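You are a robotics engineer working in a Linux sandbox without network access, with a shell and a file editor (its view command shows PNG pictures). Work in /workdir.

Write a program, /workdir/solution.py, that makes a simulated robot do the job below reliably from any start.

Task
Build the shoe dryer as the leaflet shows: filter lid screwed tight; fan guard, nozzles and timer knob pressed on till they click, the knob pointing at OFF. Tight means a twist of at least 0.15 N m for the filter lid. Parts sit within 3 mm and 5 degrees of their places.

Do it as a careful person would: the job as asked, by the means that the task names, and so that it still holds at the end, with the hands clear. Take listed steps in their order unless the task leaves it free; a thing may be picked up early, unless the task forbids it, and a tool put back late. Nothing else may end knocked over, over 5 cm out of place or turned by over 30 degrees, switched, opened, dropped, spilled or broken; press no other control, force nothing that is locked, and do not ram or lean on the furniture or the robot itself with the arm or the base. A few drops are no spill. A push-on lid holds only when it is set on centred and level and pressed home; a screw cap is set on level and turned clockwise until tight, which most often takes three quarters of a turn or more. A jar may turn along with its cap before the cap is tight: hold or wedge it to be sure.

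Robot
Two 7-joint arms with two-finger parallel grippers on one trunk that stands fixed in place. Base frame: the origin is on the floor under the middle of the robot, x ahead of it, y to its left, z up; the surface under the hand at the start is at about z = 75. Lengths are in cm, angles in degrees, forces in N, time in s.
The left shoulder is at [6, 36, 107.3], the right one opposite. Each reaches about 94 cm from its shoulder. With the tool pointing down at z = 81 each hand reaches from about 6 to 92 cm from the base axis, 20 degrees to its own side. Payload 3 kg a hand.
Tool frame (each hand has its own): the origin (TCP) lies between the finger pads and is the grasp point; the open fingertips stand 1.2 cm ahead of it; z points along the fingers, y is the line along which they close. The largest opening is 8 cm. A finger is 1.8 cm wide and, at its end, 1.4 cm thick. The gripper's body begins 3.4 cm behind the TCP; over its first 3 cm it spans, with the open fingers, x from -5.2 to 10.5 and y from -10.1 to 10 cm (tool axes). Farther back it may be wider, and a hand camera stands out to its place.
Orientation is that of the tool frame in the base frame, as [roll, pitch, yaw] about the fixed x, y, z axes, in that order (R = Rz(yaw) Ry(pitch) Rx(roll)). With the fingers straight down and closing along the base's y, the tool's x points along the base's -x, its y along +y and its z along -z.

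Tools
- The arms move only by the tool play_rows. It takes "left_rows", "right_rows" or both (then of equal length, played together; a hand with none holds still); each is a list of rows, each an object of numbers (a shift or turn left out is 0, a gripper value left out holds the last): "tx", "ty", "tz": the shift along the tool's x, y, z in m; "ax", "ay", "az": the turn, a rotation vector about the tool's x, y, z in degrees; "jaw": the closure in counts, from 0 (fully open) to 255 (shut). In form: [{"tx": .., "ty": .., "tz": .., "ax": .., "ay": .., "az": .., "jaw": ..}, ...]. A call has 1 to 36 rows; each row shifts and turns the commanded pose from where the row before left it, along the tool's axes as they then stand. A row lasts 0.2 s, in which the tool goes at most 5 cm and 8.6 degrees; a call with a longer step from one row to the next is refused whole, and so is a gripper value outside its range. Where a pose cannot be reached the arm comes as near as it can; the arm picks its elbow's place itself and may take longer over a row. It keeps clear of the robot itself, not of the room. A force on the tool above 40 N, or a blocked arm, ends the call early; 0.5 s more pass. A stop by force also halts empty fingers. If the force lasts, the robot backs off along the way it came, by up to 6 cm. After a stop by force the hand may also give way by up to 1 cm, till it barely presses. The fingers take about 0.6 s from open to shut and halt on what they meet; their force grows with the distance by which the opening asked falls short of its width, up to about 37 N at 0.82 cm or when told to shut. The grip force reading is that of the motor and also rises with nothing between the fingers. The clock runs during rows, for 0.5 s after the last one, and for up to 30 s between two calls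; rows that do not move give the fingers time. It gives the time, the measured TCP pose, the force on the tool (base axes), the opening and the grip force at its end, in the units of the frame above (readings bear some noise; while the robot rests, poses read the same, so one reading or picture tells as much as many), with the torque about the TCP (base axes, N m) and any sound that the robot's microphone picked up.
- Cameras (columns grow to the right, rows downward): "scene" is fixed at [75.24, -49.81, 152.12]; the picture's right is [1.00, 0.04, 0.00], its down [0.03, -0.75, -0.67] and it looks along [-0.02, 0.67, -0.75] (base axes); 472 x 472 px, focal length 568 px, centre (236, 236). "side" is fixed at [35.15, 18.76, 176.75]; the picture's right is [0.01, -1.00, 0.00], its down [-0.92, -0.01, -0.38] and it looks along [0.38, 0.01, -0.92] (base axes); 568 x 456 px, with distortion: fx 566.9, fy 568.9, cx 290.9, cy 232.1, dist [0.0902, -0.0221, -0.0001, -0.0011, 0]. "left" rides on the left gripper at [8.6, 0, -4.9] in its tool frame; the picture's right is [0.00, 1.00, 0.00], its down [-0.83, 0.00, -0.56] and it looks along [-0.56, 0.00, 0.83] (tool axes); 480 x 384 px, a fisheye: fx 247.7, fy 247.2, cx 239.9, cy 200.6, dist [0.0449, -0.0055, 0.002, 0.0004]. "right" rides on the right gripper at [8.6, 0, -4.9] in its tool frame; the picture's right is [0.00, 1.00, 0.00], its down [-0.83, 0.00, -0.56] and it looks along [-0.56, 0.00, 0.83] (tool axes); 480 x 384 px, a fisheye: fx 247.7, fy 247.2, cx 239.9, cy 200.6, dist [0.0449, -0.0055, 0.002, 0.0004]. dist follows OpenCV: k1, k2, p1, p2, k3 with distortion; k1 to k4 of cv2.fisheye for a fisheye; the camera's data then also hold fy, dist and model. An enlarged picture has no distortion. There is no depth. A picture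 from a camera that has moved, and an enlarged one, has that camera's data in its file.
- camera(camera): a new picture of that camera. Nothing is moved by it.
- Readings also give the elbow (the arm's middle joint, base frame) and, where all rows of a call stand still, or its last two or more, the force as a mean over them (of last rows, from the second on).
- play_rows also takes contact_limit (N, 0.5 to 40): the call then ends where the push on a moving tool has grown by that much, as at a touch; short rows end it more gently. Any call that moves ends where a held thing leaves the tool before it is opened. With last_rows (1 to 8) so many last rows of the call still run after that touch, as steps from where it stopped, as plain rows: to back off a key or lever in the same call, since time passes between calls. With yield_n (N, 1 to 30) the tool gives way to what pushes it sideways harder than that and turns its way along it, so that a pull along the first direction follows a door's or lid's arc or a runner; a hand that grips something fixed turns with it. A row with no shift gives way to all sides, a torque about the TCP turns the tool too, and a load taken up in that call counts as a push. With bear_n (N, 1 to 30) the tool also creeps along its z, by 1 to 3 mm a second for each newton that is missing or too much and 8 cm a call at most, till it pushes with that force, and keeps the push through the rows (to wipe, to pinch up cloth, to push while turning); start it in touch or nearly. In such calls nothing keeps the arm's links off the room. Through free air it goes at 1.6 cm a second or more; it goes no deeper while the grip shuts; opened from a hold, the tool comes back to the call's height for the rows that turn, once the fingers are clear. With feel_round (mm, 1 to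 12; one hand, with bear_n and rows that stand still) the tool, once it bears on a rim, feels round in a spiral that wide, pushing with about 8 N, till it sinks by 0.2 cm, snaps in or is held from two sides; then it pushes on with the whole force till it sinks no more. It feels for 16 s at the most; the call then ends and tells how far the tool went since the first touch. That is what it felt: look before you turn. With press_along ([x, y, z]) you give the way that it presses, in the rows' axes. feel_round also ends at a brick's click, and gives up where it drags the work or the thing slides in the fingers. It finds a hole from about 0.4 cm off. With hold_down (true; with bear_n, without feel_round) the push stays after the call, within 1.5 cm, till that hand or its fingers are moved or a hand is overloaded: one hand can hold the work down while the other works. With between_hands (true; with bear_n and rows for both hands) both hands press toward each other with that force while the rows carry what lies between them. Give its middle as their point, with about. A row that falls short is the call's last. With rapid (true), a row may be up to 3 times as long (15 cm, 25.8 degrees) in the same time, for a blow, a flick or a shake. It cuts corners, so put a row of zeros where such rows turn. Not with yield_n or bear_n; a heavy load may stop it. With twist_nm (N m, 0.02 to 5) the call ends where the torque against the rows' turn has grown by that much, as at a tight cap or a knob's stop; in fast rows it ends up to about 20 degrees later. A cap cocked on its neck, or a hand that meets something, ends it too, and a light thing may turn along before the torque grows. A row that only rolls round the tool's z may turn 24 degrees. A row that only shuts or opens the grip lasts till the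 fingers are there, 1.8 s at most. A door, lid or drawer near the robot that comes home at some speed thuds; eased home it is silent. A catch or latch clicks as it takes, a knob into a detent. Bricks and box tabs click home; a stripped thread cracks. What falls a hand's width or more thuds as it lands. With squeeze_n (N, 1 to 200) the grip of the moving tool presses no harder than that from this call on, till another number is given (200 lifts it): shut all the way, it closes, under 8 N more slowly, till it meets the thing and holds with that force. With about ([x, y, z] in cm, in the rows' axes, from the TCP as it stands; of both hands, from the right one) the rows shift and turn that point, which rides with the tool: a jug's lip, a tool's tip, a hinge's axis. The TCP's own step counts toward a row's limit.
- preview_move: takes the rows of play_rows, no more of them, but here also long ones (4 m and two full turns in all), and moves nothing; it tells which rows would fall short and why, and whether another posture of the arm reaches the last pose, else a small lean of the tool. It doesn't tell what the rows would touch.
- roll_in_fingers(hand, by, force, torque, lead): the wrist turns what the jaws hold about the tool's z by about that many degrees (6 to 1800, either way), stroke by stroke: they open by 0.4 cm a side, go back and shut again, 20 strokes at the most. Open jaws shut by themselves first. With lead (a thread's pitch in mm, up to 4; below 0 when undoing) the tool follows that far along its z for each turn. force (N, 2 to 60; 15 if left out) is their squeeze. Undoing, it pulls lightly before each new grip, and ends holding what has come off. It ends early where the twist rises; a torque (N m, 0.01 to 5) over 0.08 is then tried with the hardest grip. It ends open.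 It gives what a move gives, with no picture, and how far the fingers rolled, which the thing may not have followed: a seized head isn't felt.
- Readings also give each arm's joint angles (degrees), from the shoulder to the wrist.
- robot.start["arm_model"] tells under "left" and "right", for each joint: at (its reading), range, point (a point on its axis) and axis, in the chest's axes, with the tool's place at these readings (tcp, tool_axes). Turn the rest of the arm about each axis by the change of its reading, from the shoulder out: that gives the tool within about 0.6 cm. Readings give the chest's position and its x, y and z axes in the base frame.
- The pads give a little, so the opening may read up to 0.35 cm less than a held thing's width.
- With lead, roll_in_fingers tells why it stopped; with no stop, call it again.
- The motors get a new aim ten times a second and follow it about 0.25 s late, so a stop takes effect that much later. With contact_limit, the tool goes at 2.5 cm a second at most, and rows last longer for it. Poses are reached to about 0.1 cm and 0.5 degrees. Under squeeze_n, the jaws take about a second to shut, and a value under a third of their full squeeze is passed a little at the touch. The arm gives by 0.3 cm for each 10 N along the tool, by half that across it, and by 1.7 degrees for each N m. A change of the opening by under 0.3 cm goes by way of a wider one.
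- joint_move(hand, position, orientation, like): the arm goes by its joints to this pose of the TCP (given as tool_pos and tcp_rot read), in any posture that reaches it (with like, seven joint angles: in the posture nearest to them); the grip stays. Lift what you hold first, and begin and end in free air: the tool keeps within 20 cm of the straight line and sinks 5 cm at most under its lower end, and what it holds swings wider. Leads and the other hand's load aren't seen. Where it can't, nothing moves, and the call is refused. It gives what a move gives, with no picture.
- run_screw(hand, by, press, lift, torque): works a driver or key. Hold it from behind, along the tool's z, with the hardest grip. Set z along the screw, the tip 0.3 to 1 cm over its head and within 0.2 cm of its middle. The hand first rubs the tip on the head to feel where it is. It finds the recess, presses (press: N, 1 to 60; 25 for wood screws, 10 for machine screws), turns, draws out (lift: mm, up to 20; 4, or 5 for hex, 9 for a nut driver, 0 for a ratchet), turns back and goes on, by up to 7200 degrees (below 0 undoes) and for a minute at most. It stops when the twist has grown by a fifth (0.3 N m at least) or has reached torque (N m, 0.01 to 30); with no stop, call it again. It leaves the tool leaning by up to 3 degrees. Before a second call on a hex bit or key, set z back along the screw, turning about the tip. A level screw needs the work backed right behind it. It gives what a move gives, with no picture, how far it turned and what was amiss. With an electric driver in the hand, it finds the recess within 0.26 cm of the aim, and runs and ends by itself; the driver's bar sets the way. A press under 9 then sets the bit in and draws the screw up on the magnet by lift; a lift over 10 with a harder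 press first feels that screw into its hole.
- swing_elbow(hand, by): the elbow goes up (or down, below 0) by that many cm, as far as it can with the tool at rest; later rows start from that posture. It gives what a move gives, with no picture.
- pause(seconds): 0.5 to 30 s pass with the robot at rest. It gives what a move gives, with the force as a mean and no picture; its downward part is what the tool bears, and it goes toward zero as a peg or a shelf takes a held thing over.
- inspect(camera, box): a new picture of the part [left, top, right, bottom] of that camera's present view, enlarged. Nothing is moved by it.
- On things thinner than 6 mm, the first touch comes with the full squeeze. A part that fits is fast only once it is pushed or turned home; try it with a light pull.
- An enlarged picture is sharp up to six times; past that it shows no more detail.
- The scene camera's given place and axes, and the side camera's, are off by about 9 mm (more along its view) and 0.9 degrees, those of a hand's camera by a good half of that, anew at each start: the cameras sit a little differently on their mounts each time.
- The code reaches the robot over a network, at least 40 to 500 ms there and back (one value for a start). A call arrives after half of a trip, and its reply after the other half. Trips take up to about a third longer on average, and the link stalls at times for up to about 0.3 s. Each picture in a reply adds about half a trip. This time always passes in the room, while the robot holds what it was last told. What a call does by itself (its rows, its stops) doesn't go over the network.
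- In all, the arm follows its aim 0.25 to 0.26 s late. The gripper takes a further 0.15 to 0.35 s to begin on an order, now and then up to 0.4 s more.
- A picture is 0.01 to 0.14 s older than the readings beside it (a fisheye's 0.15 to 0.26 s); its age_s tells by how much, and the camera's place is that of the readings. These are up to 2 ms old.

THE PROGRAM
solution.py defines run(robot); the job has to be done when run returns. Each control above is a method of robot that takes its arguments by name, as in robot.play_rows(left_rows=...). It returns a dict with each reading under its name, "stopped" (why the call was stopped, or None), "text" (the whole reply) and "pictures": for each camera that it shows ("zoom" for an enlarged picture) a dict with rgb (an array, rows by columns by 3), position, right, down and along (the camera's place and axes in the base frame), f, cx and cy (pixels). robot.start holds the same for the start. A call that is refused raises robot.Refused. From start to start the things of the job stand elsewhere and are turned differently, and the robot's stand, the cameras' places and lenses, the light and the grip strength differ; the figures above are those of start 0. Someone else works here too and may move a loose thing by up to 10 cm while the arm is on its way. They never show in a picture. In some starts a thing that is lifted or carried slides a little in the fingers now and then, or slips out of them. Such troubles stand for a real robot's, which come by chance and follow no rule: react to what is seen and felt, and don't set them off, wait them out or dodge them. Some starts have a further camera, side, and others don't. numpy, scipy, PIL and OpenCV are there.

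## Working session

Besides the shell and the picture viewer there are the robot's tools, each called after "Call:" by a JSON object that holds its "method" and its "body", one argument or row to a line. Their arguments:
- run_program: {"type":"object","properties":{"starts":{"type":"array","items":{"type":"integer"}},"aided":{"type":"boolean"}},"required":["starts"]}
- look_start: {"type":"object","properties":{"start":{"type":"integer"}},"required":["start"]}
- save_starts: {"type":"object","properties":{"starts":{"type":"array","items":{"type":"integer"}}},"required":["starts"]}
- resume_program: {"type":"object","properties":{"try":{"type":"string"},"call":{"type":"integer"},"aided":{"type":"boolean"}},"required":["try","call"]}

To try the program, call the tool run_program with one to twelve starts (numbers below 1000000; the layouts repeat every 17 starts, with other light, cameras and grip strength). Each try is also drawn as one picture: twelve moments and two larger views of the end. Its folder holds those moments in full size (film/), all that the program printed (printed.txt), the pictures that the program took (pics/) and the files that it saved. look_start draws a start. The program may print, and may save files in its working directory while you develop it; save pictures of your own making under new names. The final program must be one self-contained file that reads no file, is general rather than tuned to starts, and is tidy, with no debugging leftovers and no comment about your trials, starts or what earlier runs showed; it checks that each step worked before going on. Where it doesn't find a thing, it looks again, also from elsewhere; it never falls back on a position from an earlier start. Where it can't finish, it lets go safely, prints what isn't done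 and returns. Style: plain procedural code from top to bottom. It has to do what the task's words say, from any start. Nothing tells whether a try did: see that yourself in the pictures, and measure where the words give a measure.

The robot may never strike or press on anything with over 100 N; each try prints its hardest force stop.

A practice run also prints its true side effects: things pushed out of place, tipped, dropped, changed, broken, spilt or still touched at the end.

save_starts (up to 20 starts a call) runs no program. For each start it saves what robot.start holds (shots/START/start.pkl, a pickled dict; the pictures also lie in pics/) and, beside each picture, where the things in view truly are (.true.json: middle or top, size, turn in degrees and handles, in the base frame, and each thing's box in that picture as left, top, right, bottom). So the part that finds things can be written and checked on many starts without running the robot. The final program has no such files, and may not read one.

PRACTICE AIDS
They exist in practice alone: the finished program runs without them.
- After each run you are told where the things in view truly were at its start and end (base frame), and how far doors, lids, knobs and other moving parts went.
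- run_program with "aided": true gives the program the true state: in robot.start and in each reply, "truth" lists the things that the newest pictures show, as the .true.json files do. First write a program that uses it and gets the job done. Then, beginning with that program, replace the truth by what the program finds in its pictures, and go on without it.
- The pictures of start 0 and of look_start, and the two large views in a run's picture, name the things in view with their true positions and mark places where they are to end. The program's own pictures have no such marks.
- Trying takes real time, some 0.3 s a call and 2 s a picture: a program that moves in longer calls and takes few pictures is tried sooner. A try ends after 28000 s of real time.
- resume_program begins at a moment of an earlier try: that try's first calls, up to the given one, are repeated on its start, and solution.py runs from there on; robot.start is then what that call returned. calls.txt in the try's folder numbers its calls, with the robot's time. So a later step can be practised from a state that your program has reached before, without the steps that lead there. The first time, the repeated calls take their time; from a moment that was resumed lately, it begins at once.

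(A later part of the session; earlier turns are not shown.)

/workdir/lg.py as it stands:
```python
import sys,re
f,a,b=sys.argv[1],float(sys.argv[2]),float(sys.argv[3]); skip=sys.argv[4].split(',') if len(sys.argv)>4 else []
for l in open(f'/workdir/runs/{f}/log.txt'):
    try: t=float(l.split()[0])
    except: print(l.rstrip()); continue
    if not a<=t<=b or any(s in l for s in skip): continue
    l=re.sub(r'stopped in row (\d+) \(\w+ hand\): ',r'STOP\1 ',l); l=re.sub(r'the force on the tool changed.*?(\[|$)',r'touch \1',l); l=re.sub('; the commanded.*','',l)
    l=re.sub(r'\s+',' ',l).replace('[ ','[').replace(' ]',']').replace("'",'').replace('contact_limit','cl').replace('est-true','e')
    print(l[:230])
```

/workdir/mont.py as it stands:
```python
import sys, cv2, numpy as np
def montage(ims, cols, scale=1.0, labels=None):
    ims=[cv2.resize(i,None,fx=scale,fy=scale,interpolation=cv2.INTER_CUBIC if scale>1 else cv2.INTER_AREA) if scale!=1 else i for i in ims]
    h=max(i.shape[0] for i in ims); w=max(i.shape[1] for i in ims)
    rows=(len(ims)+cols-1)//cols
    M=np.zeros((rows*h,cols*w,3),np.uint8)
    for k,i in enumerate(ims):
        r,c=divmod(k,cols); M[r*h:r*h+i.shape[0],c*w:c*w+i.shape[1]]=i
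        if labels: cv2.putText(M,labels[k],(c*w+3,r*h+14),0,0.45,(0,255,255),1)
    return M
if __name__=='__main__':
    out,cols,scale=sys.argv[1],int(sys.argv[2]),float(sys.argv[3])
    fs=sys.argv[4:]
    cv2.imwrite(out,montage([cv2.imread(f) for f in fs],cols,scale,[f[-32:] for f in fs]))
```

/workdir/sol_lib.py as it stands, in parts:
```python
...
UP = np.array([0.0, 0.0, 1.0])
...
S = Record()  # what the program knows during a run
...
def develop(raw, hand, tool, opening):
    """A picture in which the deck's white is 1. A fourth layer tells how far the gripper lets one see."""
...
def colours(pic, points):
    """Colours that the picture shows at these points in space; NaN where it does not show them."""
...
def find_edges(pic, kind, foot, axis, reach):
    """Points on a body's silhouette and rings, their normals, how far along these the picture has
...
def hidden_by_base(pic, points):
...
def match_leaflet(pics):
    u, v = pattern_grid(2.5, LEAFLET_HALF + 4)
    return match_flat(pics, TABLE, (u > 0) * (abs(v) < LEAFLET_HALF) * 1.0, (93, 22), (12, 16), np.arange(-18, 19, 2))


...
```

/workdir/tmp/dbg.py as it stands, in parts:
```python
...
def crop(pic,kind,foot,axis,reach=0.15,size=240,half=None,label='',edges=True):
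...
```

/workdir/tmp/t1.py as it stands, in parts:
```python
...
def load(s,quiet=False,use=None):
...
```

```bash
cd /workdir; python3 lg.py 009_start0 36 720 travelled,'1 {}',' place ','cl: 5',squeeze | cut -c1-200 | grep -v "^ [0-9.]* #[0-9]* arrow.*match 0.[0-8]" | head -110
```

```text
 48.0 #31 base [76.64 19.14 0.65] share 0.96 
 48.0 #31 arrow 26.4 match 0.91 
 48.0 #31 arrow 26.4 match 0.93 
 48.0 #31 FOUND base [76.64 19.14 0.65] leaflet [95.14 13.63 -6.] wall 64.9 [co 78.8 -4.5 75.5, no 70.8 -5.5 75.5, no 72.0 -14.6 75.5, co 79.9 -13.6 75.5, no 62.0 45.0 75.5, co 70.1 45.0 75.5, wh 55.2
 48.0 #31 PLAN wheel left at [55.15 44.97 75.5] spin -150 tilt 12 roll 0 open 5.7 cost 0.9/0.9 to (5.2, 0.0) [81.84 19.19 81.3] 
 75.1 #37 fit wheel [55.08 45.07 75.5] moved [-0.07 0.09 -0.] turned 0.0 share 0.82 e [-0.02 0.07 -0.] tilt est 0.0 true 0 
 77.2 #39 play l 9 {cl: 5} [55.24 45.02 77.08] [179.9 12. 29.9] F [0.1 -0.3 0.4] open 5.71 
 92.3 #45 fit wheel held [82.13 19.29 86.83] moved [0.1 -0.03 -0.01] turned 0.1 share 0.77 e [0.13 -0.01 0.03] tilt est 0.1 true 0 
 98.0 #50 play l 9 {cl: 4} [81.68 19.23 82.93] [-179.8 12.2 180.] F [4.1 0.6 -0.8] open 4.27 STOP9 touch 
 100.9 #51 play l 4 {bear_n: 5, yield_n: 3} [81.69 19.21 82.88] [-179.9 12.3 180.] F [1.3 2.2 4.7] open 4.27 
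 102.6 #51 let go [81.81 19.21 81.31] clicked False 
 108.2 #55 fit wheel [81.81 19.15 81.31] moved [-0.03 -0.04 0.01] turned 0.0 share 0.52 e [0.01 -0.05 0.01] tilt est 0.0 true 0 
 108.2 #55 PLAN guard left at [55.13 54.17 75.5] spin -36 tilt -6 roll 0 open 7.1 cost 0.2/0.6 to (5.2, 0.0) [81.84 19.19 80.6] 
 115.2 #59 fit guard [55.13 54.18 75.5] moved [0.01 0.01 -0.] turned 0.0 share 0.89 e [0.03 -0.02 -0.] tilt est 0.0 true 0 
 118.2 #62 play l 8 {cl: 5} [55.1 54.07 78.21] [-179.7 -5.7 144.1] F [0.8 -0.1 -0.1] open 7.09 
 132.0 #68 fit guard held [81.73 19.32 86.87] moved [-0.07 0.01 -0.04] turned 0.2 share 0.80 e [-0.07 0.01 -0.03] tilt est 0.3 true 0 
 138.7 #74 play l 12 {cl: 4} [81.8 19.19 83.36] [-179.8 -5.7 41.9] F [-0.4 -0.1 -1.2] open 5.65 STOP12 touch [heard: snap] 
 142.2 #75 play l 4 {bear_n: 8, yield_n: 3} [81.8 19.19 83.35] [-179.7 -5.8 41.8] F [-2.4 0.6 8.] open 5.65 
 144.0 #75 let go [81.83 19.24 80.62] clicked True 
 149.4 #79 fit guard [81.8 19.27 80.56] moved [-0.04 0.08 -0.04] turned 0.0 share 0.86 e [0. 0.07 -0.04] tilt est 0.0 true 0 
 149.4 #79 PLAN filter left at [63.96 -6.3 75.5] spin 6 tilt 0 roll 0 open 5.6 cost 0.1/0.1 to (-5.0, 4.0) [71.59 23.08 80.9] 
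 158.0 #83 fit filter [63.89 -6.34 75.5] moved [-0.07 -0.05 0.] turned 0.0 share 0.93 e [-0.01 -0.04 0.] tilt est 0.0 true 0 
 160.1 #85 play l 8 {cl: 5} [63.78 -6.4 77.85] [-179.8 0. -173.9] F [0.7 0. 0.2] open 5.62 
 172.2 #91 fit filter held [71.72 23.09 88.47] moved [0.03 -0.06 0.01] turned 0.1 share 0.94 e [0.02 -0.01 -0.03] tilt est 0.2 true 1 
 175.5 #94 play l 16 {cl: 4} [71.43 23.27 84.18] [179.9 -0.5 149.7] F [0.9 -0.8 -0.2] open 4.37 STOP14 touch 
 179.3 #95 play l 4 {bear_n: 6, yield_n: 3} [71.46 23.28 83.44] [179.9 -0.4 149.6] F [0.3 -3.9 0.8] open 4.37 
 181.0 #95 let go [71.58 23.22 81.09] clicked False 
 186.1 #99 fit filter [71.58 23.12 80.82] moved [-0.02 0.05 -0.08] turned 0.0 share 0.82 e [-0.02 -0.08 -0.08] tilt est 0.0 true 0 
 186.1 #99 PLAN lid left at [65.01 -15.44 75.5] spin 48 tilt 0 roll 0 open 6.0 cost 0.9/0.9 to (-5.0, 4.0) [71.59 23.08 84.27] 
 194.2 #103 fit lid [65.1 -15.44 75.5] moved [0.09 -0. 0.] turned 0.0 share 0.94 
 197.3 #106 play l 9 {cl: 5} [64.98 -15.47 76.9] [-179.8 -0.2 -131.9] F [0.3 -0.6 0.3] open 6.07 
 210.1 #112 fit lid held [72.08 23.03 88.61] moved [0. -0.02 0.] turned 0.1 share 0.98 
 212.2 #114 play l 5 {cl: 4} [71.41 23.12 86.26] [-180. -0.1 150.2] F [0.9 -0.3 -0.1] open 4.7 STOP5 touch 
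 214.0 #115 play l 4 {bear_n: 4, yield_n: 3} [71.41 23.08 86.25] [179.9 0. 150.2] F [2.7 1.5 2.7] open 4.7 
 215.7 #116 play l 4 {bear_n: 4, yield_n: 3} [71.44 23.08 86.23] [179.8 0. 150.2] F [2.6 2.6 3.5] open 4.7 
 217.4 #117 play l 4 {bear_n: 4, yield_n: 3} [71.44 23.09 86.22] [179.9 0. 150.2] F [1.8 0.1 3.3] open 4.7 
 219.1 #118 roll l 0 {by: 1800, force: 20, torque: 0.25, lead: 1.25} [71.5 23.12 85.31] [-179.9 0.2 -50.8] F [0.4 -0.2 0.1] open 7.15 [fingers rolled: 1100.0, strokes: 7] 
 288.9 #119 roll l 0 {by: 1800, force: 20, torque: 0.25, lead: 1.25} [71.52 23.13 85.29] [179.9 -0.9 100.3] F [0.2 0.5 0.7] open 7.1 the twist at the wrist rose to the torque asked for [fingers rolled
 313.0 #119 let go [71.53 23.08 83.93] clicked False 
 317.9 #123 fit lid [71.5 23.11 83.86] moved [-0.09 0.03 -0.41] turned 0.0 share 0.88 
 317.9 #123 PLAN tube right at [86.89 -8.14 75.5] spin 168 tilt -30 roll 0 open 3.9 cost 1.3/1.3 to None [57. -12. 75.] 
 317.9 #123 PLAN tube right at [86.89 -8.14 75.5] spin 168 tilt -30 roll 0 open 3.9 cost 1.3/1.3 to None [57. -12. 75.] 
 334.3 #129 fit tube [86.51 -8.03 75.5] moved [-0.38 0.11 -0.] turned 1.0 share 0.86 e [-0.13 0.06 -0.] tilt est 0.5 true 0 
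 338.8 #133 play r 8 {cl: 5} [86.64 -8.1 88.68] [-179.5 -30.3 -12.2] F [-0.3 0.4 1.2] open 3.9 
 356.9 #140 fit tube held [56.81 -12.02 78.81] moved [-0.12 -0.01 0.02] turned 0.4 share 0.96 e [0.04 0.05 0.01] tilt est 0.3 true 0 
 359.0 #142 play r 6 {cl: 2.5} [57.43 -11.88 88.3] [-179.6 -29.9 -180.] F [0.6 -0.6 0.6] open 2.52 STOP5 touch 
 361.1 #142 let go [57.23 -11.97 75.01] clicked False 
 364.6 #144 PLAN tube right at [87.61 -14.34 75.5] spin 12 tilt 24 roll 0 open 3.9 cost 0.5/0.8 to None [51. 3. 75.] 
 364.6 #144 PLAN tube right at [87.61 -14.34 75.5] spin 12 tilt 24 roll 0 open 3.9 cost 0.5/0.8 to None [51. 3. 75.] 
 370.1 #147 fit tube [87.79 -14.18 75.5] moved [0.17 0.16 -0.] turned 0.9 share 0.88 e [0.17 0.02 -0.] tilt est 0.9 true 0 
 372.1 #149 play r 8 {cl: 5} [87.28 -13.99 88.61] [-179.9 24.1 -167.7] F [0.4 -0.2 -1.3] open 3.9 
 389.8 #157 fit tube held [51.38 3.11 78.99] moved [0.18 -0.18 0.06] turned 0.9 share 0.91 e [-0.06 0.08 0.09] tilt est 1.2 true 1 
 392.1 #159 play r 5 {cl: 2.5} [51.08 2.9 88.35] [-179.7 23.9 -41.9] F [1. 0. 0.] open 2.53 STOP5 touch 
 394.1 #159 let go [51.12 2.93 75.07] clicked False 
 397.5 #161 PLAN knob right at [85.95 -1.52 75.5] spin -110 tilt -36 roll 4 open 7.9 cost 6.8/7.0 to None [51. 18. 75.] 
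 411.5 #166 fit knob [85.89 -1.52 75.5] moved [-0.06 0. -0.] turned 0.0 share 0.92 
 411.5 #167 arrow 25.4 match 0.98 
 414.4 #169 play r 8 {cl: 5} [84.2 -1.27 78.05] [174.9 -36. 72.1] F [0.7 0. 0.3] open 7.91 
 432.4 #177 fit knob held [50.81 18.4 78.72] moved [0.06 -0.03 -0.1] turned 0.1 share 0.97 
 434.3 #179 play r 6 {cl: 2.5} [51.21 17.7 77.36] [180. -36. 155.7] F [0.7 0.9 -0.1] open 2.94 STOP6 touch 
 436.4 #179 let go [51.11 17.74 74.98] clicked False 
 439.8 #181 PLAN knob left at [51.11 17.74 75.] spin 24 tilt -12 roll 0 open 4.3 cost 0.2/0.5 to (-5.0, -4.5) [71.69 14.58 80.8] 
 454.4 #187 fit knob [51.14 17.71 75.] moved [0.02 -0.03 -0.] turned 0.0 share 0.78 
 454.4 #188 arrow 114.4 match 0.98 
 458.3 #191 play l 8 {cl: 5} [51.17 17.74 76.62] [179.9 -11.8 -155.8] F [0. -0.5 -0.6] open 4.37 
 472.1 #197 fit knob held [71.63 14.34 85.75] moved [-0.01 -0.09 -0.11] turned 0.1 share 1.00 
 475.5 #200 play l 8 {cl: 4} [71.67 14.53 83.18] [180. -11.9 89.9] F [-3.5 0.2 -0.3] open 2.95 STOP7 touch 
 477.8 #201 play l 4 {bear_n: 8, yield_n: 3} [71.64 14.55 82.42] [-179.8 -12. 89.9] F [-2.4 0. 2.8] open 2.95 [heard: snap] 
 479.6 #201 let go [71.63 14.6 80.8] clicked True 
 484.8 #205 fit knob [71.59 14.54 80.45] moved [-0.1 -0.04 -0.35] turned 0.0 share 0.94 
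 484.8 #206 arrow 1.4 match 0.97 
 484.8 #206 PLAN tube left at [77.33 49.62 75.5] spin 30 tilt 12 roll 0 open 3.9 cost 0.1/0.6 to (5.8, -12.2) [82.58 7. 80.6] 
 494.6 #210 fit tube [78.08 49.8 75.5] moved [0.75 0.18 -0.] turned 2.4 share 0.90 e [0.36 0.16 -0.01] tilt est 2.0 true 0 
 497.8 #213 play l 9 {cl: 5} [77.71 49.34 88.66] [179.9 12.2 -150.3] F [-0.1 -0.9 -0.2] open 3.93 
 512.0 #220 fit tube held [82.5 6.68 86.58] moved [-0.26 0.01 -0.] turned 0.5 share 0.89 e [0.16 -0.14 -0.02] tilt est 0.5 true 2 
 514.1 #222 play l 11 {cl: 4} [82.59 7.1 96.33] [179.8 10.4 161.9] F [-0.4 -0.3 0.1] open 2.52 STOP4 touch 
 515.8 #223 play l 4 {bear_n: 8, yield_n: 3} [82.6 7.07 96.32] [179.8 10.4 161.9] F [-0.8 0.3 8.5] open 2.52 
 517.5 #224 play l 4 {bear_n: 12, yield_n: 3} [82.63 7.05 96.31] [179.8 10.5 161.9] F [0. -0.1 10.8] open 2.52 
 519.2 #225 play l 4 {bear_n: 12, yield_n: 3} [82.68 7.07 96.32] [179.9 10.5 161.9] F [0.1 -0.3 12.4] open 2.52 
 521.0 #225 let go [82.6 7.05 83.03] clicked False 
 526.3 #229 fit tube [82.58 6.98 80.6] moved [0. -0.02 -0.] turned 0.3 share 0.23 e [-10.21 1.72 11.8] tilt est 0.3 true 90 
 526.3 #229 PLAN tube left at [57.23 -11.97 75.] spin -60 tilt 6 roll 0 open 3.9 cost 0.0/0.0 to (5.8, 12.2) [82.3 31.4 80.6] 
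 532.5 #233 fit tube [57.35 -12.35 75.] moved [0.12 -0.38 -0.] turned 1.2 share 0.70 e [0.13 -0.18 -0.] tilt est 1.6 true 0 
 536.8 #237 play l 9 {cl: 5} [57.14 -11.98 88.07] [179.8 6.2 119.9] F [0.5 -0.7 0.] open 3.88 
 551.7 #244 fit tube held [82.29 31.15 86.49] moved [-0. -0.07 0.] turned 0.5 share 0.89 e [0.3 -0.01 -0.01] tilt est 0.8 true 2 
 559.9 #251 play l 11 {cl: 4} [82.22 31.52 93.69] [-179.9 5.2 174.1] F [1. -0.7 0.1] open 2.49 
 563.0 #252 play l 4 {bear_n: 8, yield_n: 3} [82.23 31.5 93.67] [180. 5.2 174.1] F [-0.5 -0.1 7.8] open 2.49 
 564.8 #252 let go [82.42 31.41 80.57] clicked False 
 570.4 #256 fit tube [82.34 31.39 80.59] moved [0.04 -0.01 -0.01] turned 0.4 share 0.82 e [0.08 -0.11 -0.01] tilt est 0.4 true 0 
 570.4 #256 PLAN tube left at [51.12 2.93 75.] spin -30 tilt 0 roll 0 open 3.9 cost 0.0/0.0 to (-5.8, -12.2) [70.98 6.87 80.6] 
 577.2 #260 fit tube [51.45 2.69 75.] moved [0.33 -0.25 -0.] turned 1.2 share 0.83 e [0.1 -0.15 -0.] tilt est 1.2 true 0 
 579.2 #262 play l 8 {cl: 5} [51.14 2.65 88.2] [-180. 0. 150.] F [-0.3 0.7 -0.5] open 3.87 
 593.4 #270 fit tube held [70.81 6.72 86.69] moved [-0.11 -0.02 -0.02] turned 0.6 share 0.89 e [0.09 -0.13 -0.01] tilt est 0.7 true 1 
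 595.6 #272 play l 11 {cl: 4} [70.94 6.97 93.93] [-179.9 -0.3 138.2] F [0.7 -1.4 0.2] open 2.52 STOP11 touch 
 599.1 #273 play l 4 {bear_n: 8, yield_n: 3} [70.96 7. 93.92] [-179.8 -0.3 138.2] F [-0.7 -1. 8.3] open 2.52 
 600.8 #273 let go [70.97 6.82 80.57] clicked False 
 606.1 #277 fit tube [71. 6.86 80.59] moved [0.02 -0.01 -0.01] turned 0.3 share 0.85 e [0.06 -0.06 -0.01] tilt est 0.3 true 0 
 606.1 #277 PLAN tube left at [77.54 55.77 75.5] spin 54 tilt 0 roll 0 open 3.9 cost 0.1/0.1 to (-5.8, 12.2) [70.7 31.27 80.6] 
 613.4 #281 fit tube [77.91 56.14 75.5] moved [0.37 0.37 -0.] turned 1.7 share 0.86 e [0.29 0.25 -0.] tilt est 1.8 true 0 
 615.4 #283 play l 8 {cl: 5} [77.56 55.7 88.67] [-180. -0.1 -126.1] F [0.7 0.7 -1.1] open 3.9 
 629.3 #290 fit tube held [70.34 31.44 86.84] moved [-0.18 0.07 0.04] turned 0.7 share 0.92 e [0.1 -0.09 0.04] tilt est 0.5 true 2 
 632.8 #293 play l 11 {cl: 4} [70.85 31.23 95.96] [-179.8 -1.2 155.9] F [-0.2 -1.1 0.7] open 2.52 STOP5 touch 
 634.9 #294 play l 4 {bear_n: 8, yield_n: 3} [70.81 31.31 95.01] [-179.7 -1.1 155.9] F [0.1 -2.5 0.9] open 2.52 
 636.7 #295 play l 4 {bear_n: 12, yield_n: 3} [70.87 31.3 93.82] [-179.8 -1.3 155.9] F [-2.8 -1.9 13.9] open 2.52 
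 638.4 #295 let go [70.81 31.27 80.63] clicked False 
 643.9 #299 fit tube [70.72 31.24 80.59] moved [0.02 -0.03 -0.01] turned 0.4 share 0.88 e [0.07 -0.05 -0.01] tilt est 0.4 true 0 
 643.9 #299 PLAN collar left at [70.12 54.21 75.5] spin -24 tilt -18 roll 0 open 6.9 cost 0.5/0.9 to (5.8, -12.2) [82.6 7.05 92.6] 
 650.8 #303 fit collar [70.03 54.1 75.5] moved [-0.09 -0.11 0.] turned 0.0 share 0.94 e [0.03 -0.1 0.03] tilt est 0.0 true 0 
 652.8 #305 play l 9 {cl: 5} [70.2 54.09 77.12] [-180. -18.2 156.2] F [0.3 -0.2 0.7] open 6.9 
 669.4 #311 fit collar held [82.67 7.37 99.06] moved [0.01 0.07 0.04] turned 0.1 share 0.93 e [-0.04 0.07 -0.02] tilt est 0.4 true 0 
```

```bash
cd /workdir; python3 lg.py 009_start3 230 560 '1 {}',' place ','cl: 5',squeeze,arrow | cut -c1-200 | head -70
```

```text
 273.7 #117 let go [64.71 25.46 84.04] clicked False 
 278.3 #121 fit lid [64.83 25.47 84.] moved [0.04 -0.06 -0.27] turned 0.0 share 0.84 
 278.3 #121 PLAN knob right at [78.56 -0.26 75.5] spin 78 tilt 6 roll -5 open 7.9 cost 2.8/3.2 to (-5.0, -4.5) [65.16 17.04 80.8] 
 289.6 #123 travelled left [50. 45. 107.] err [-0.05 -0.12 -0.32] 0.2 [-54. -22. 40. 137. 16. 61. -24.] 
 296.5 #125 travelled right [76.78 0.1 84.45] err [0.35 -0.02 0.11] 0.3 [31. 58. -6. 63. 9. 51. -55.] 
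 297.8 #127 fit knob [78.46 -0.21 75.5] moved [-0.11 0.05 -0.] turned 0.0 share 0.65 
 300.5 #130 play r 8 {cl: 5} [76.44 0.11 77.4] [-175.1 6.1 -102.2] F [0.8 1. -0.1] open 8.01 
 311.6 #135 travelled right [65.16 17.05 87.76] err [0.17 0. -0.1] 0.4 [47. 57. -9. 61. 10. 57. -18.] 
 312.9 #137 fit knob held [65.35 17.23 85.72] moved [0.1 0.14 0.18] turned 0.1 share 0.86 
 317.0 #141 play r 8 {cl: 4} [65.21 17.1 82.81] [179.7 5.9 -125.6] F [0.4 0.3 1.3] open 2.88 
 319.4 #142 play r 4 {bear_n: 8, yield_n: 3} [65.24 17.1 82.68] [179.8 5.8 -125.6] F [-2.8 -3.5 8.5] open 2.88 [heard: snap] 
 321.1 #142 let go [65.22 17.09 80.62] clicked True 
 326.2 #146 fit knob [65.17 17.1 80.64] moved [0.01 0.07 -0.16] turned 0.0 share 1.00 
 326.2 #147 PLAN tube left at [82.28 52.05 75.5] spin 30 tilt 6 roll 0 open 3.9 cost 0.1/0.1 to (5.8, -12.2) [76.28 9.81 80.6] 
 335.1 #150 travelled right [48. -36. 108.] err [-0.03 0.08 -0.11] 0.2 [31. -26. -29. 141. -13. 63. 11.] 
 340.7 #152 travelled left [82.34 52.16 95.8] err [-0.01 -0.13 -0.03] 0.4 [-32. 52. 34. 65. -31. 65. 31.] 
 342.0 #154 fit tube [82.71 52.27 75.5] moved [0.43 0.22 -0.] turned 2.0 share 0.84 e [0.15 0.08 -0.01] tilt est 1.4 true 0 
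 343.9 #156 play l 8 {cl: 5} [82.46 52.07 88.95] [-179.8 6.3 -150.2] F [-0.1 -0.1 0.] open 3.87 
 354.7 #160 travelled left [76.29 9.8 100.03] err [0.14 0.09 0.03] 0.5 [-12. 49. 50. 73. -37. 69. 2.] 
 356.2 #162 fit tube held [76.47 9.89 86.7] moved [-0.01 0.04 0.01] turned 0.4 share 0.88 e [0.16 -0.13 0.] tilt est 0.1 true 1 
 360.3 #166 play l 11 {cl: 4} [76.21 9.87 96.51] [179.9 5.3 143.9] F [-0.3 0.4 1.] open 2.49 STOP4 touch 
 362.0 #167 play l 4 {bear_n: 8, yield_n: 3} [76.23 9.82 96.5] [179.8 5.2 143.9] F [0. -0.1 8.4] open 2.49 
 363.6 #168 play l 4 {bear_n: 12, yield_n: 3} [76.22 9.83 96.5] [179.8 5.4 143.9] F [-0.3 -0.7 12.3] open 2.49 
 365.3 #169 play l 4 {bear_n: 12, yield_n: 3} [76.22 9.84 96.5] [179.8 5.5 143.9] F [0.3 0. 10.1] open 2.49 
 366.9 #169 let go [76.34 9.85 83.04] clicked False 
 372.1 #173 fit tube [76.27 9.79 80.6] moved [-0.01 -0.02 0.] turned 0.2 share 0.15 e [-3.72 11.71 11.3] tilt est 0.2 true 90 
 372.1 #173 PLAN tube left at [82.63 58.44 75.5] spin 66 tilt 12 roll 0 open 3.9 cost 0.4/0.4 to (5.8, 12.2) [75.22 34.19 80.6] 
 378.3 #175 travelled left [82.63 58.35 95.79] err [0.02 0.13 -0.07] 0.3 [-27. 52. 22. 60. -30. 64. 63.] 
 379.7 #177 fit tube [82.84 58.94 75.5] moved [0.2 0.5 -0.] turned 2.5 share 0.89 e [0.12 0.32 -0.01] tilt est 2.6 true 0 
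 381.5 #179 play l 9 {cl: 5} [82.66 58.27 88.69] [179.8 12.2 -113.9] F [-0.4 -0.2 -1.2] open 3.88 
 392.9 #183 travelled left [75.14 34.21 99.76] err [-0.14 0.1 0.05] 0.4 [-41. 34. 50. 97. -29. 53. -0.] 
 394.3 #185 fit tube held [74.87 34.34 86.58] moved [-0.17 0.08 -0.03] turned 0.3 share 0.88 e [0.23 -0.06 -0.02] tilt est 0.4 true 3 
 398.2 #189 play l 11 {cl: 4} [75.31 34.14 96.27] [179.8 9.5 161.9] F [0.2 0.4 0.] open 2.53 STOP4 touch 
 400.0 #190 play l 4 {bear_n: 8, yield_n: 3} [75.33 34.16 96.26] [179.9 9.8 161.9] F [0.4 -0.2 7.9] open 2.53 
 401.6 #191 play l 4 {bear_n: 12, yield_n: 3} [75.37 34.13 96.25] [179.9 9.7 161.9] F [0.7 -0.4 11.8] open 2.53 
 403.3 #192 play l 4 {bear_n: 12, yield_n: 3} [75.38 34.13 96.25] [179.9 9.7 161.9] F [-0.2 0.1 12.] open 2.53 
 405.0 #192 let go [75.38 34.18 83.01] clicked False 
 410.4 #196 fit tube [75.22 34.16 80.6] moved [-0. -0.02 -0.] turned 0.6 share 0.29 e [-12.57 0.64 11.8] tilt est 0.6 true 90 
 410.4 #196 PLAN tube right at [80.05 -13.02 75.5] spin 42 tilt 6 roll 0 open 3.9 cost 0.1/0.1 to (-5.8, -12.2) [64.69 9.31 80.6] 
 414.7 #198 travelled left [50. 45. 107.] err [0.03 -0.03 0.23] 0.5 [-62. -25. 46. 136. 20. 63. -28.] 
 419.9 #200 travelled right [80.02 -13.01 95.8] err [0.1 -0.25 -0.1] 0.2 [30. 47. -20. 68. 20. 62. -34.] 
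 421.3 #202 fit tube [80.28 -12.67 75.5] moved [0.23 0.35 -0.] turned 1.3 share 0.87 e [0.16 0.23 -0.] tilt est 1.2 true 0 
 424.2 #205 play r 8 {cl: 5} [80.09 -12.95 88.8] [180. 6.2 -138.1] F [-0.5 0.5 0.6] open 3.88 
 436.0 #210 travelled right [64.64 9.29 99.89] err [0.04 0.11 0.22] 0.3 [53. 38. -21. 78. 13. 62. 8.] 
 437.4 #212 fit tube held [64.45 9.35 86.7] moved [-0.24 -0.08 -0.03] turned 0.6 share 0.83 e [0.24 0.17 2.7] tilt est 0.8 true 1 
 441.8 #216 play r 12 {cl: 4} [64.74 9.41 96.87] [-179.9 5.5 -156.] F [0.3 0.1 -0.3] open 2.5 STOP3 touch 
 443.2 #217 play r 4 {bear_n: 8, yield_n: 3} [64.84 9.45 96.78] [179.9 5.5 -156.1] F [-0.5 -1.2 6.8] open 2.5 
 444.8 #218 play r 4 {bear_n: 12, yield_n: 3} [64.9 9.46 96.78] [179.9 5.7 -156.1] F [-0.1 -0.8 11.3] open 2.5 
 446.4 #219 play r 4 {bear_n: 12, yield_n: 3} [64.91 9.46 96.78] [179.9 5.8 -156.1] F [0.6 -0.3 10.2] open 2.5 
 448.1 #219 let go [64.87 9.49 83.4] clicked False 
 453.3 #223 fit tube [64.68 9.34 80.6] moved [-0.01 0.03 0.] turned 1.5 share 0.22 e [-6.49 -1.05 3.7] tilt est 1.5 true 90 
 453.3 #223 PLAN tube left at [79.37 -6.78 75.5] spin -30 tilt 24 roll 0 open 3.9 cost 0.6/0.9 to (-5.8, 12.2) [63.63 33.69 80.6] 
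 458.7 #225 travelled right [48. -36. 108.] err [0.04 0.06 -0.05] 0.4 [40. -28. -37. 140. -18. 64. 15.] 
 464.2 #227 travelled left [79.23 -6.73 95.77] err [0.11 0.11 -0.05] 0.6 [6. 61. 43. 61. -48. 48. 19.] 
 465.6 #229 fit tube [79.56 -6.99 75.5] moved [0.19 -0.21 -0.] turned 1.0 share 0.85 e [0.14 -0.12 -0.] tilt est 1.1 true 0 
 467.5 #231 play l 9 {cl: 5} [79.29 -6.69 88.88] [180. 23.9 149.8] F [0.4 0.9 0.5] open 3.93 
 480.9 #235 MISHAP the left arm did not get there: STOP11 the arm was blocked (forearm on something outside) 
 482.8 #237 play l 5 {} [48.66 14.66 104.92] [179.7 20.8 99.9] F [0.1 1.2 -0.4] open 7.99 STOP5 the arm was blocked (forearm on something outside) 
 487.0 #239 play l 13 {} [66. 22.1 107.99] [179.9 0. -179.6] F [-0.7 0.2 -0.8] open 7.99 [hardest press of base, trunk or arm so far: 50 N] 
 490.5 #239 travelled left [66. 22. 108.] err [0. 0.1 -0.01] 0.4 [-42. 22. 63. 102. -21. 69. 27.] 
 491.8 #242 play l 7 {} [68.14 47.95 107.99] [-180. 0.1 180.] F [-0.9 0.2 0.] open 7.99 [hardest press of base, trunk or arm so far: 50 N] 
 494.8 #243 play l 2 {} [68.08 47.96 101.99] [-180. -0.1 -180.] F [0.2 -0.7 0.9] open 7.99 [hardest press of base, trunk or arm so far: 50 N] 
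 496.2 #243 travelled left [68. 48. 102.] err [0.08 -0.04 -0.01] 0.1 [-59. 28. 56. 102. -26. 64. 5.] 
 497.6 #246 play l 2 {} [67.94 47.98 106.92] [-180. -0.1 -180.] F [0.2 0.5 0.2] open 7.99 [hardest press of base, trunk or arm so far: 50 N] 
 499.5 #247 play l 5 {} [50.06 45.07 107.02] [-180. 0.2 -180.] F [0.2 0.8 -0.9] open 7.99 [hardest press of base, trunk or arm so far: 50 N] 
 501.4 #247 travelled left [50. 45. 107.] err [0.06 0.07 0.02] 0.2 [-69. -28. 52. 136. 25. 64. -31.] 
 501.4 #248 play r 9 {} [67.87 -7.99 108.05] [-179.8 -0.1 -170.1] F [0.5 -0.6 0.7] open 8.0 [hardest press of base, trunk or arm so far: 50 N] 
 504.1 #249 play r 2 {} [67.95 -8.14 101.9] [179.6 -0.1 -170.1] F [-0.7 0.6 0.7] open 8.0 [hardest press of base, trunk or arm so far: 50 N] 
 505.4 #249 travelled right [68. -8. 102.] err [-0.05 -0.14 -0.1] 0.4 [48. 28. -29. 90. 15. 65. 5.] 
 506.7 #251 FOUND base [69.96 21.75 2.47] leaflet [92.57 25.77 -12.] wall 65.2 [no 64.4 -13.2 75.5, no 66.7 48.2 75.5, no 63.4 -4.1 75.5, no 67.1 57.3 75.5, co 71.4 -3.1 75.5, co 75.1 57.1 75.5, co 74
```

```bash
cd /workdir/tmp; cat dbg.py; cat > ld.py <<'EOF'
import sys,time,pickle; sys.path.insert(0,'/workdir')
from sol_lib import *
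import sol_lib
np.set_printoptions(precision=2, suppress=True, linewidth=170)
NM={'fan wheel':'wheel','fan guard':'guard','air filter':'filter','air tube':'tube','drip collar':'collar','nozzle':'nozzle'}
def shots(run): return {d['n']:d for d in map(pickle.loads,pickle.load(open(f'/workdir/runs/{run}/data.pkl','rb')))}
def use(d):
    vars(S).update(pickle.loads(pickle.dumps(d['S'])))
def pic_of(d,state=True):
    if state: use(d)
    raw=dict(d['raw']); raw['rgb']=cv2.imdecode(raw['rgb'],1)
    return develop(raw,d['hand'],d['tool'],d['opening'])
def true_near(d,kind,p):
    c=[t for t in d['truth'] if NM.get(t['name'])==kind]
    return min(c,key=lambda t:np.linalg.norm(np.array(t['centre'])-p))
EOF
cat > t16.py <<'EOF'
from ld import *
from dbg import crop
ims=[]
for run,n,p in (('009_start5',175,(85.1,51.9)),('009_start5',225,(78,-13.7)),('009_start3',177,(82.6,58.3)),('009_start0',210,(77.5,49.5))):
    D=shots(run); pic=pic_of(D[n]); t=true_near(D[n],'tube',np.r_[p,83]); foot=np.r_[t['centre'][:2],75.5]
    ims.append(crop(pic,'tube',foot,UP))
    P,N,sh,w=find_edges(pic,'tube',foot,UP,0.3); h=P[:,2]-75.5; r=np.hypot(*(P-foot)[:,:2].T)
    for lo,hi in ((3,6),(6,10),(10,14.5)):
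        m=(h>lo)&(h<hi)&(w>1); sd=np.sign(N@np.cross(UP,foot-pic.position))
        print(lo,hi,[(np.median(sh[m&(sd==k)]).round(3),(m&(sd==k)).sum()) for k in (1,-1) if (m&(sd==k)).any()],end=' ')
    for nm,m in (('rim',(h>14.5)&(r>1.15)),('ring',(h>14.5)&(r<1.15))):
        print(nm,np.percentile(sh[m&(w>1)],[10,50,90]).round(3) if (m&(w>1)).any() else '',end=' ')
    print()
D=shots('009_start3'); d=D[212]; pic=pic_of(d); print([t for t in d['truth'] if t['name']=='air tube'])
ims.append(crop(pic,'tube',d['tool'][0]+d['tool'][1]@S.held.foot,d['tool'][1]@S.held.axis))
H=max(i.shape[0] for i in ims); cv2.imwrite('m.png',np.hstack([np.pad(i,((0,H-i.shape[0]),(0,0),(0,0))) for i in ims])[...,::-1])
EOF
python3 t16.py
```

```text
import sys; sys.path.insert(0,'/workdir')
import sol_lib as L
from sol_lib import *
from mont import montage
def crop(pic,kind,foot,axis,reach=0.15,size=240,half=None,label='',edges=True):
    mid=foot+SHAPES[kind][-1,1]/2*axis; c=project(pic,mid); d=np.linalg.norm(mid-camera_frame(pic)[0])
    if half is None:
        pts=project(pic,outline(SHAPES[kind],foot[None],axis[None],camera_frame(pic)[0],0.3)[0]); c=(pts.max(0)+pts.min(0))/2; half=(pts.max(0)-pts.min(0)).max()*0.68+3
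    k=size/2/half; M=np.array([[k,0,size/2-k*(c[0]-.5)-.5],[0,k,size/2-k*(c[1]-.5)-.5]])
    im=pic.layers[...,:3].copy(); im[pic.layers[...,3]<500]+=(0.08,0,0.08)
    im=cv2.warpAffine((np.clip(im,0,1.3)/1.3)**0.8*255,M,(size,size),flags=cv2.INTER_CUBIC).clip(0,255).astype(np.uint8)[...,::-1].copy()
    X,N,s,w=find_edges(pic,kind,foot,axis,reach)
    T=lambda P: ((project(pic,P)-c)*k+size/2).astype(int)
    for q in T(X): cv2.circle(im,tuple(q),1,(0,255,0),-1) if not edges else im.__setitem__((np.clip(q[1],0,size-1),np.clip(q[0],0,size-1)),(0,255,0))
    if edges:
        for q,ww in zip(T(X+s[:,None]*N),w):
            if ww>1: cv2.circle(im,tuple(q),1,(0,0,255) if ww>6 else (255,255,0),-1)
    cv2.putText(im,label,(2,12),0,0.42,(0,255,255),1)
    return im
3 6 [(np.float64(-0.136), np.int64(15)), (np.float64(-0.015), np.int64(15))] 6 10 [(np.float64(-0.098), np.int64(20)), (np.float64(-0.014), np.int64(20))] 10 14.5 [(np.float64(-0.066), np.int64(23)), (np.float64(0.012), np.int64(23))] rim [-0.08 -0.02  0.01] ring [-0.05  0.04  0.08] 
3 6 [(np.float64(-0.084), np.int64(15)), (np.float64(0.0), np.int64(15))] 6 10 [(np.float64(-0.079), np.int64(20)), (np.float64(0.001), np.int64(20))] 10 14.5 [(np.float64(-0.063), np.int64(23)), (np.float64(0.011), np.int64(23))] rim [-0.06  0.    0.14] ring [-0.05  0.02  0.07] 
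3 6 [(np.float64(-0.048), np.int64(15)), (np.float64(-0.107), np.int64(15))] 6 10 [(np.float64(-0.126), np.int64(20)), (np.float64(-0.082), np.int64(20))] 10 14.5 [(np.float64(-0.014), np.int64(23)), (np.float64(-0.008), np.int64(20))] rim [-0.06 -0.05 -0.04] ring [0.01 0.02 0.12] 
3 6 [(np.float64(-0.127), np.int64(15)), (np.float64(-0.065), np.int64(15))] 6 10 [(np.float64(-0.113), np.int64(20)), (np.float64(-0.021), np.int64(20))] 10 14.5 [(np.float64(-0.097), np.int64(23)), (np.float64(0.027), np.int64(23))] rim [-0.14 -0.01  0.03] ring [-0.11  0.01  0.1 ] 
[{'name': 'air tube', 'centre': [80.0, -1.9, 76.8], 'size': [2.6, 2.6, 15.0], 'yaw': 59.0, 'tilt': 90, 'foot_top_z': [75.0, 78.6]}, {'name': 'air tube', 'centre': [79.3, -6.8, 83.0], 'size': [2.6, 2.6, 15.0], 'yaw': -83.0, 'tilt': 0, 'foot_top_z': [75.5, 90.5]}, {'name': 'air tube', 'centre': [87.8, 33.6, 76.3], 'size': [2.6, 2.6, 15.0], 'yaw': -154.0, 'tilt': 90, 'foot_top_z': [74.6, 78.0]}, {'name': 'air tube', 'centre': [64.3, 9.2, 91.5], 'size': [2.6, 2.6, 15.0], 'yaw': -100.0, 'tilt': 1, 'foot_top_z': [84.0, 99.1]}]
```

```bash
cd /workdir/tmp; sed -i 's/\[...,::-1\])$/)/' t16.py; sed -i "s/crop(pic,'tube',foot,UP)/crop(pic,'tube',foot,UP,size=400)/; s/@S.held.axis))/@S.held.axis,size=400))/" t16.py; python3 t16.py >/dev/null; cd ..; python3 mont.py tmp/m2.png 3 1.3 runs/009_start3/pics/202_right.png runs/009_start3/pics/212_right.png runs/009_start3/pics/223_right.png; python3 -c "
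import cv2,numpy as np
a,b=cv2.imread('/workdir/tmp/m.png'),cv2.imread('/workdir/tmp/m2.png'); W=max(a.shape[1],b.shape[1]); cv2.imwrite('/workdir/tmp/m.png',np.vstack([np.pad(i,((0,0),(0,W-i.shape[1]),(0,0))) for i in (a,b)]))"
```

```text
[ WARN:0@0.009] global loadsave.cpp:275 findDecoder imread_('runs/009_start3/pics/202_right.png'): can't open/read file: check file path/integrity
[ WARN:0@0.009] global loadsave.cpp:275 findDecoder imread_('runs/009_start3/pics/212_right.png'): can't open/read file: check file path/integrity
[ WARN:0@0.009] global loadsave.cpp:275 findDecoder imread_('runs/009_start3/pics/223_right.png'): can't open/read file: check file path/integrity
Traceback (most recent call last):
  File "/workdir/mont.py", line 14, in <module>
    cv2.imwrite(out,montage([cv2.imread(f) for f in fs],cols,scale,[f[-32:] for f in fs]))
                    ~~~~~~~^^^^^^^^^^^^^^^^^^^^^^^^^^^^^^^^^^^^^^^^^^^^^^^^^^^^^^^^^^^^^^
  File "/workdir/mont.py", line 3, in montage
    ims=[cv2.resize(i,None,fx=scale,fy=scale,interpolation=cv2.INTER_CUBIC if scale>1 else cv2.INTER_AREA) if scale!=1 else i for i in ims]
         ~~~~~~~~~~^^^^^^^^^^^^^^^^^^^^^^^^^^^^^^^^^^^^^^^^^^^^^^^^^^^^^^^^^^^^^^^^^^^^^^^^^^^^^^^^^^^^^^^
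cv2.error: OpenCV(4.12.0) /io/opencv/modules/imgproc/src/resize.cpp:4208: error: (-215:Assertion failed) !ssize.empty() in function 'resize'

[ WARN:0@0.030] global loadsave.cpp:275 findDecoder imread_('/workdir/tmp/m2.png'): can't open/read file: check file path/integrity
Traceback (most recent call last):
  File "<string>", line 3, in <module>
    a,b=cv2.imread('/workdir/tmp/m.png'),cv2.imread('/workdir/tmp/m2.png'); W=max(a.shape[1],b.shape[1]); cv2.imwrite('/workdir/tmp/m.png',np.vstack([np.pad(i,((0,0),(0,W-i.shape[1]),(0,0))) for i in (a,b)]))
                                                                                             ^^^^^^^
AttributeError: 'NoneType' object has no attribute 'shape'
```

View /workdir/tmp/m.png

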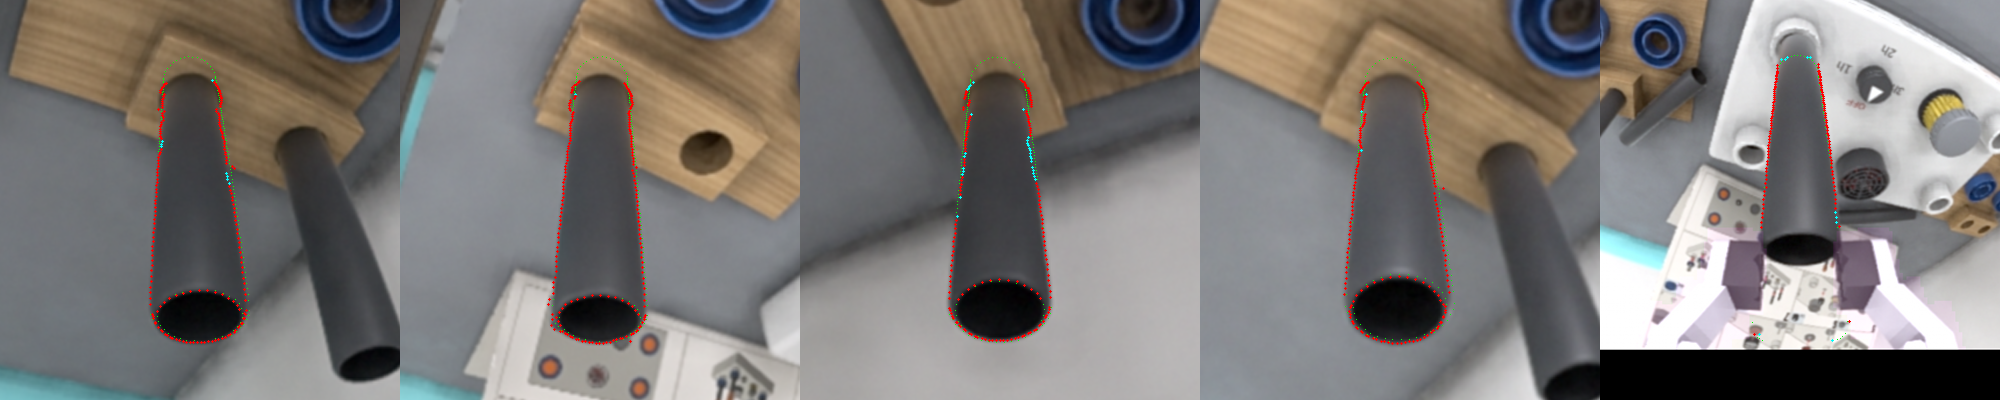

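```bash
cd /workdir; python3 lg.py 009_start0 675 740 '1 {}',arrow | cut -c1-220 | head -20; cd tmp; cat > t17.py <<'EOF'
from ld import *
ims=[]
for run in ('009_start5','009_start0','009_start3'):
    D=shots(run); K=list(D)[:7]; use(D[list(D)[7]]); pics=[pic_of(D[k],False) for k in K]
    print(run,[ (match_leaflet(p)[0].round(),round(float(match_leaflet(p)[1]),2)) for p in (pics[:1],pics[:3],pics[:5],pics)])
    g=np.stack(np.meshgrid(np.arange(110,70,-.15),np.arange(70,-20,-.15),[75.],indexing='ij'),-1)[:,:,0]
    ims.append(np.hstack([np.nan_to_num(np.where(hidden_by_base(p,g)[...,None],0,colours(p,g))) for p in (pics[0],pics[2],pics[4])]))
cv2.imwrite('m.png',(np.vstack(ims)[...,::-1]*200).clip(0,255).astype(np.uint8))
EOF
python3 t17.py
```

```text
 677.1 #318 play l 13 {cl: 4} [82.34 7.1 93.97] [-180. -18.5 -5.8] F [0.9 0.4 0.] open 5.38 
 680.7 #318 let go [82.5 7.08 92.36] clicked False 
 685.4 #322 fit collar [82.56 7.11 83.02] moved [-0.02 0.11 -0.03] turned 0.0 share 0.56 e [0.06 0.01 -0.06] tilt est 0.0 true 0 
 685.4 #322 PLAN collar left at [70.06 45.04 75.5] spin 138 tilt -18 roll 0 open 6.9 cost 1.6/1.9 to (5.8, 12.2) [82.23 31.39 92.59] 
 685.4 #322 MISHAP no clear way for the left arm 
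 696.4 #325 travelled left [66. 22. 108.] err [0.05 0.18 0.09] 0.4 [-1. 12. 15. 102. -4. 67. 16.] 
 702.6 #329 travelled left [68. 48. 102.] err [-0.04 0.32 0.31] 0.1 [-15. 17. 4. 103. -1. 60. -10.] 
 708.7 #333 travelled left [50. 45. 107.] err [0.18 -0.12 -0.18] 0.1 [-15. -16. 3. 137. 1. 60. -12.] 
 713.2 #335 travelled right [68. -8. 102.] err [0.01 -0.09 -0.07] 0.3 [39. 27. -18. 90. 9. 64. 9.] 
 714.6 #337 FOUND base [76.64 19.14 0.65] leaflet [95.14 13.63 -6.] wall 64.9 [no 70.8 -5.5 75.5, no 71.9 -14.6 75.5, no 62.0 45.0 75.5, no 62.1 54.2 75.5, co 70.1 45.0 75.5, co 79.9 -13.6 75.5, co 78.7 -4.5 75.5] 
 714.6 #337 PLAN collar left at [70.09 45. 75.5] spin 138 tilt -18 roll 0 open 6.9 cost 1.7/1.9 to (5.8, 12.2) [82.23 31.39 92.59] 
 720.5 #339 travelled right [48. -36. 108.] err [0.25 -0.16 0.31] 0.3 [29. -25. -27. 140. -13. 63. 10.] 
 720.5 #339 MISHAP no clear way for the left arm 
 728.5 #343 travelled left [66. 22. 108.] err [0.09 0.18 0.26] 0.3 [-5. 12. 19. 102. -4. 66. 16.] 
 734.4 #347 travelled left [68. 48. 102.] err [0.01 0.31 -0.32] 0.3 [-18. 18. 8. 103. -3. 60. -10.] 
 739.7 #351 travelled left [50. 45. 107.] err [0.26 0.03 -0.01] 0.2 [-22. -17. 10. 137. 3. 60. -14.] 
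009_start5 [(array([93.,  8.,  2.]), 0.83), (array([94.,  8.,  2.]), 0.82), (array([94.,  8.,  2.]), 0.84), (array([94.,  8.,  2.]), 0.85)]
009_start0 [(array([95., 13., -6.]), 0.84), (array([95., 14., -6.]), 0.84), (array([95., 15., -6.]), 0.86), (array([95., 15., -6.]), 0.86)]
009_start3 [(array([ 92.,  26., -12.]), 0.81), (array([ 93.,  25., -12.]), 0.79), (array([ 93.,  25., -12.]), 0.82), (array([ 94.,  32., -12.]), 0.82)]
```

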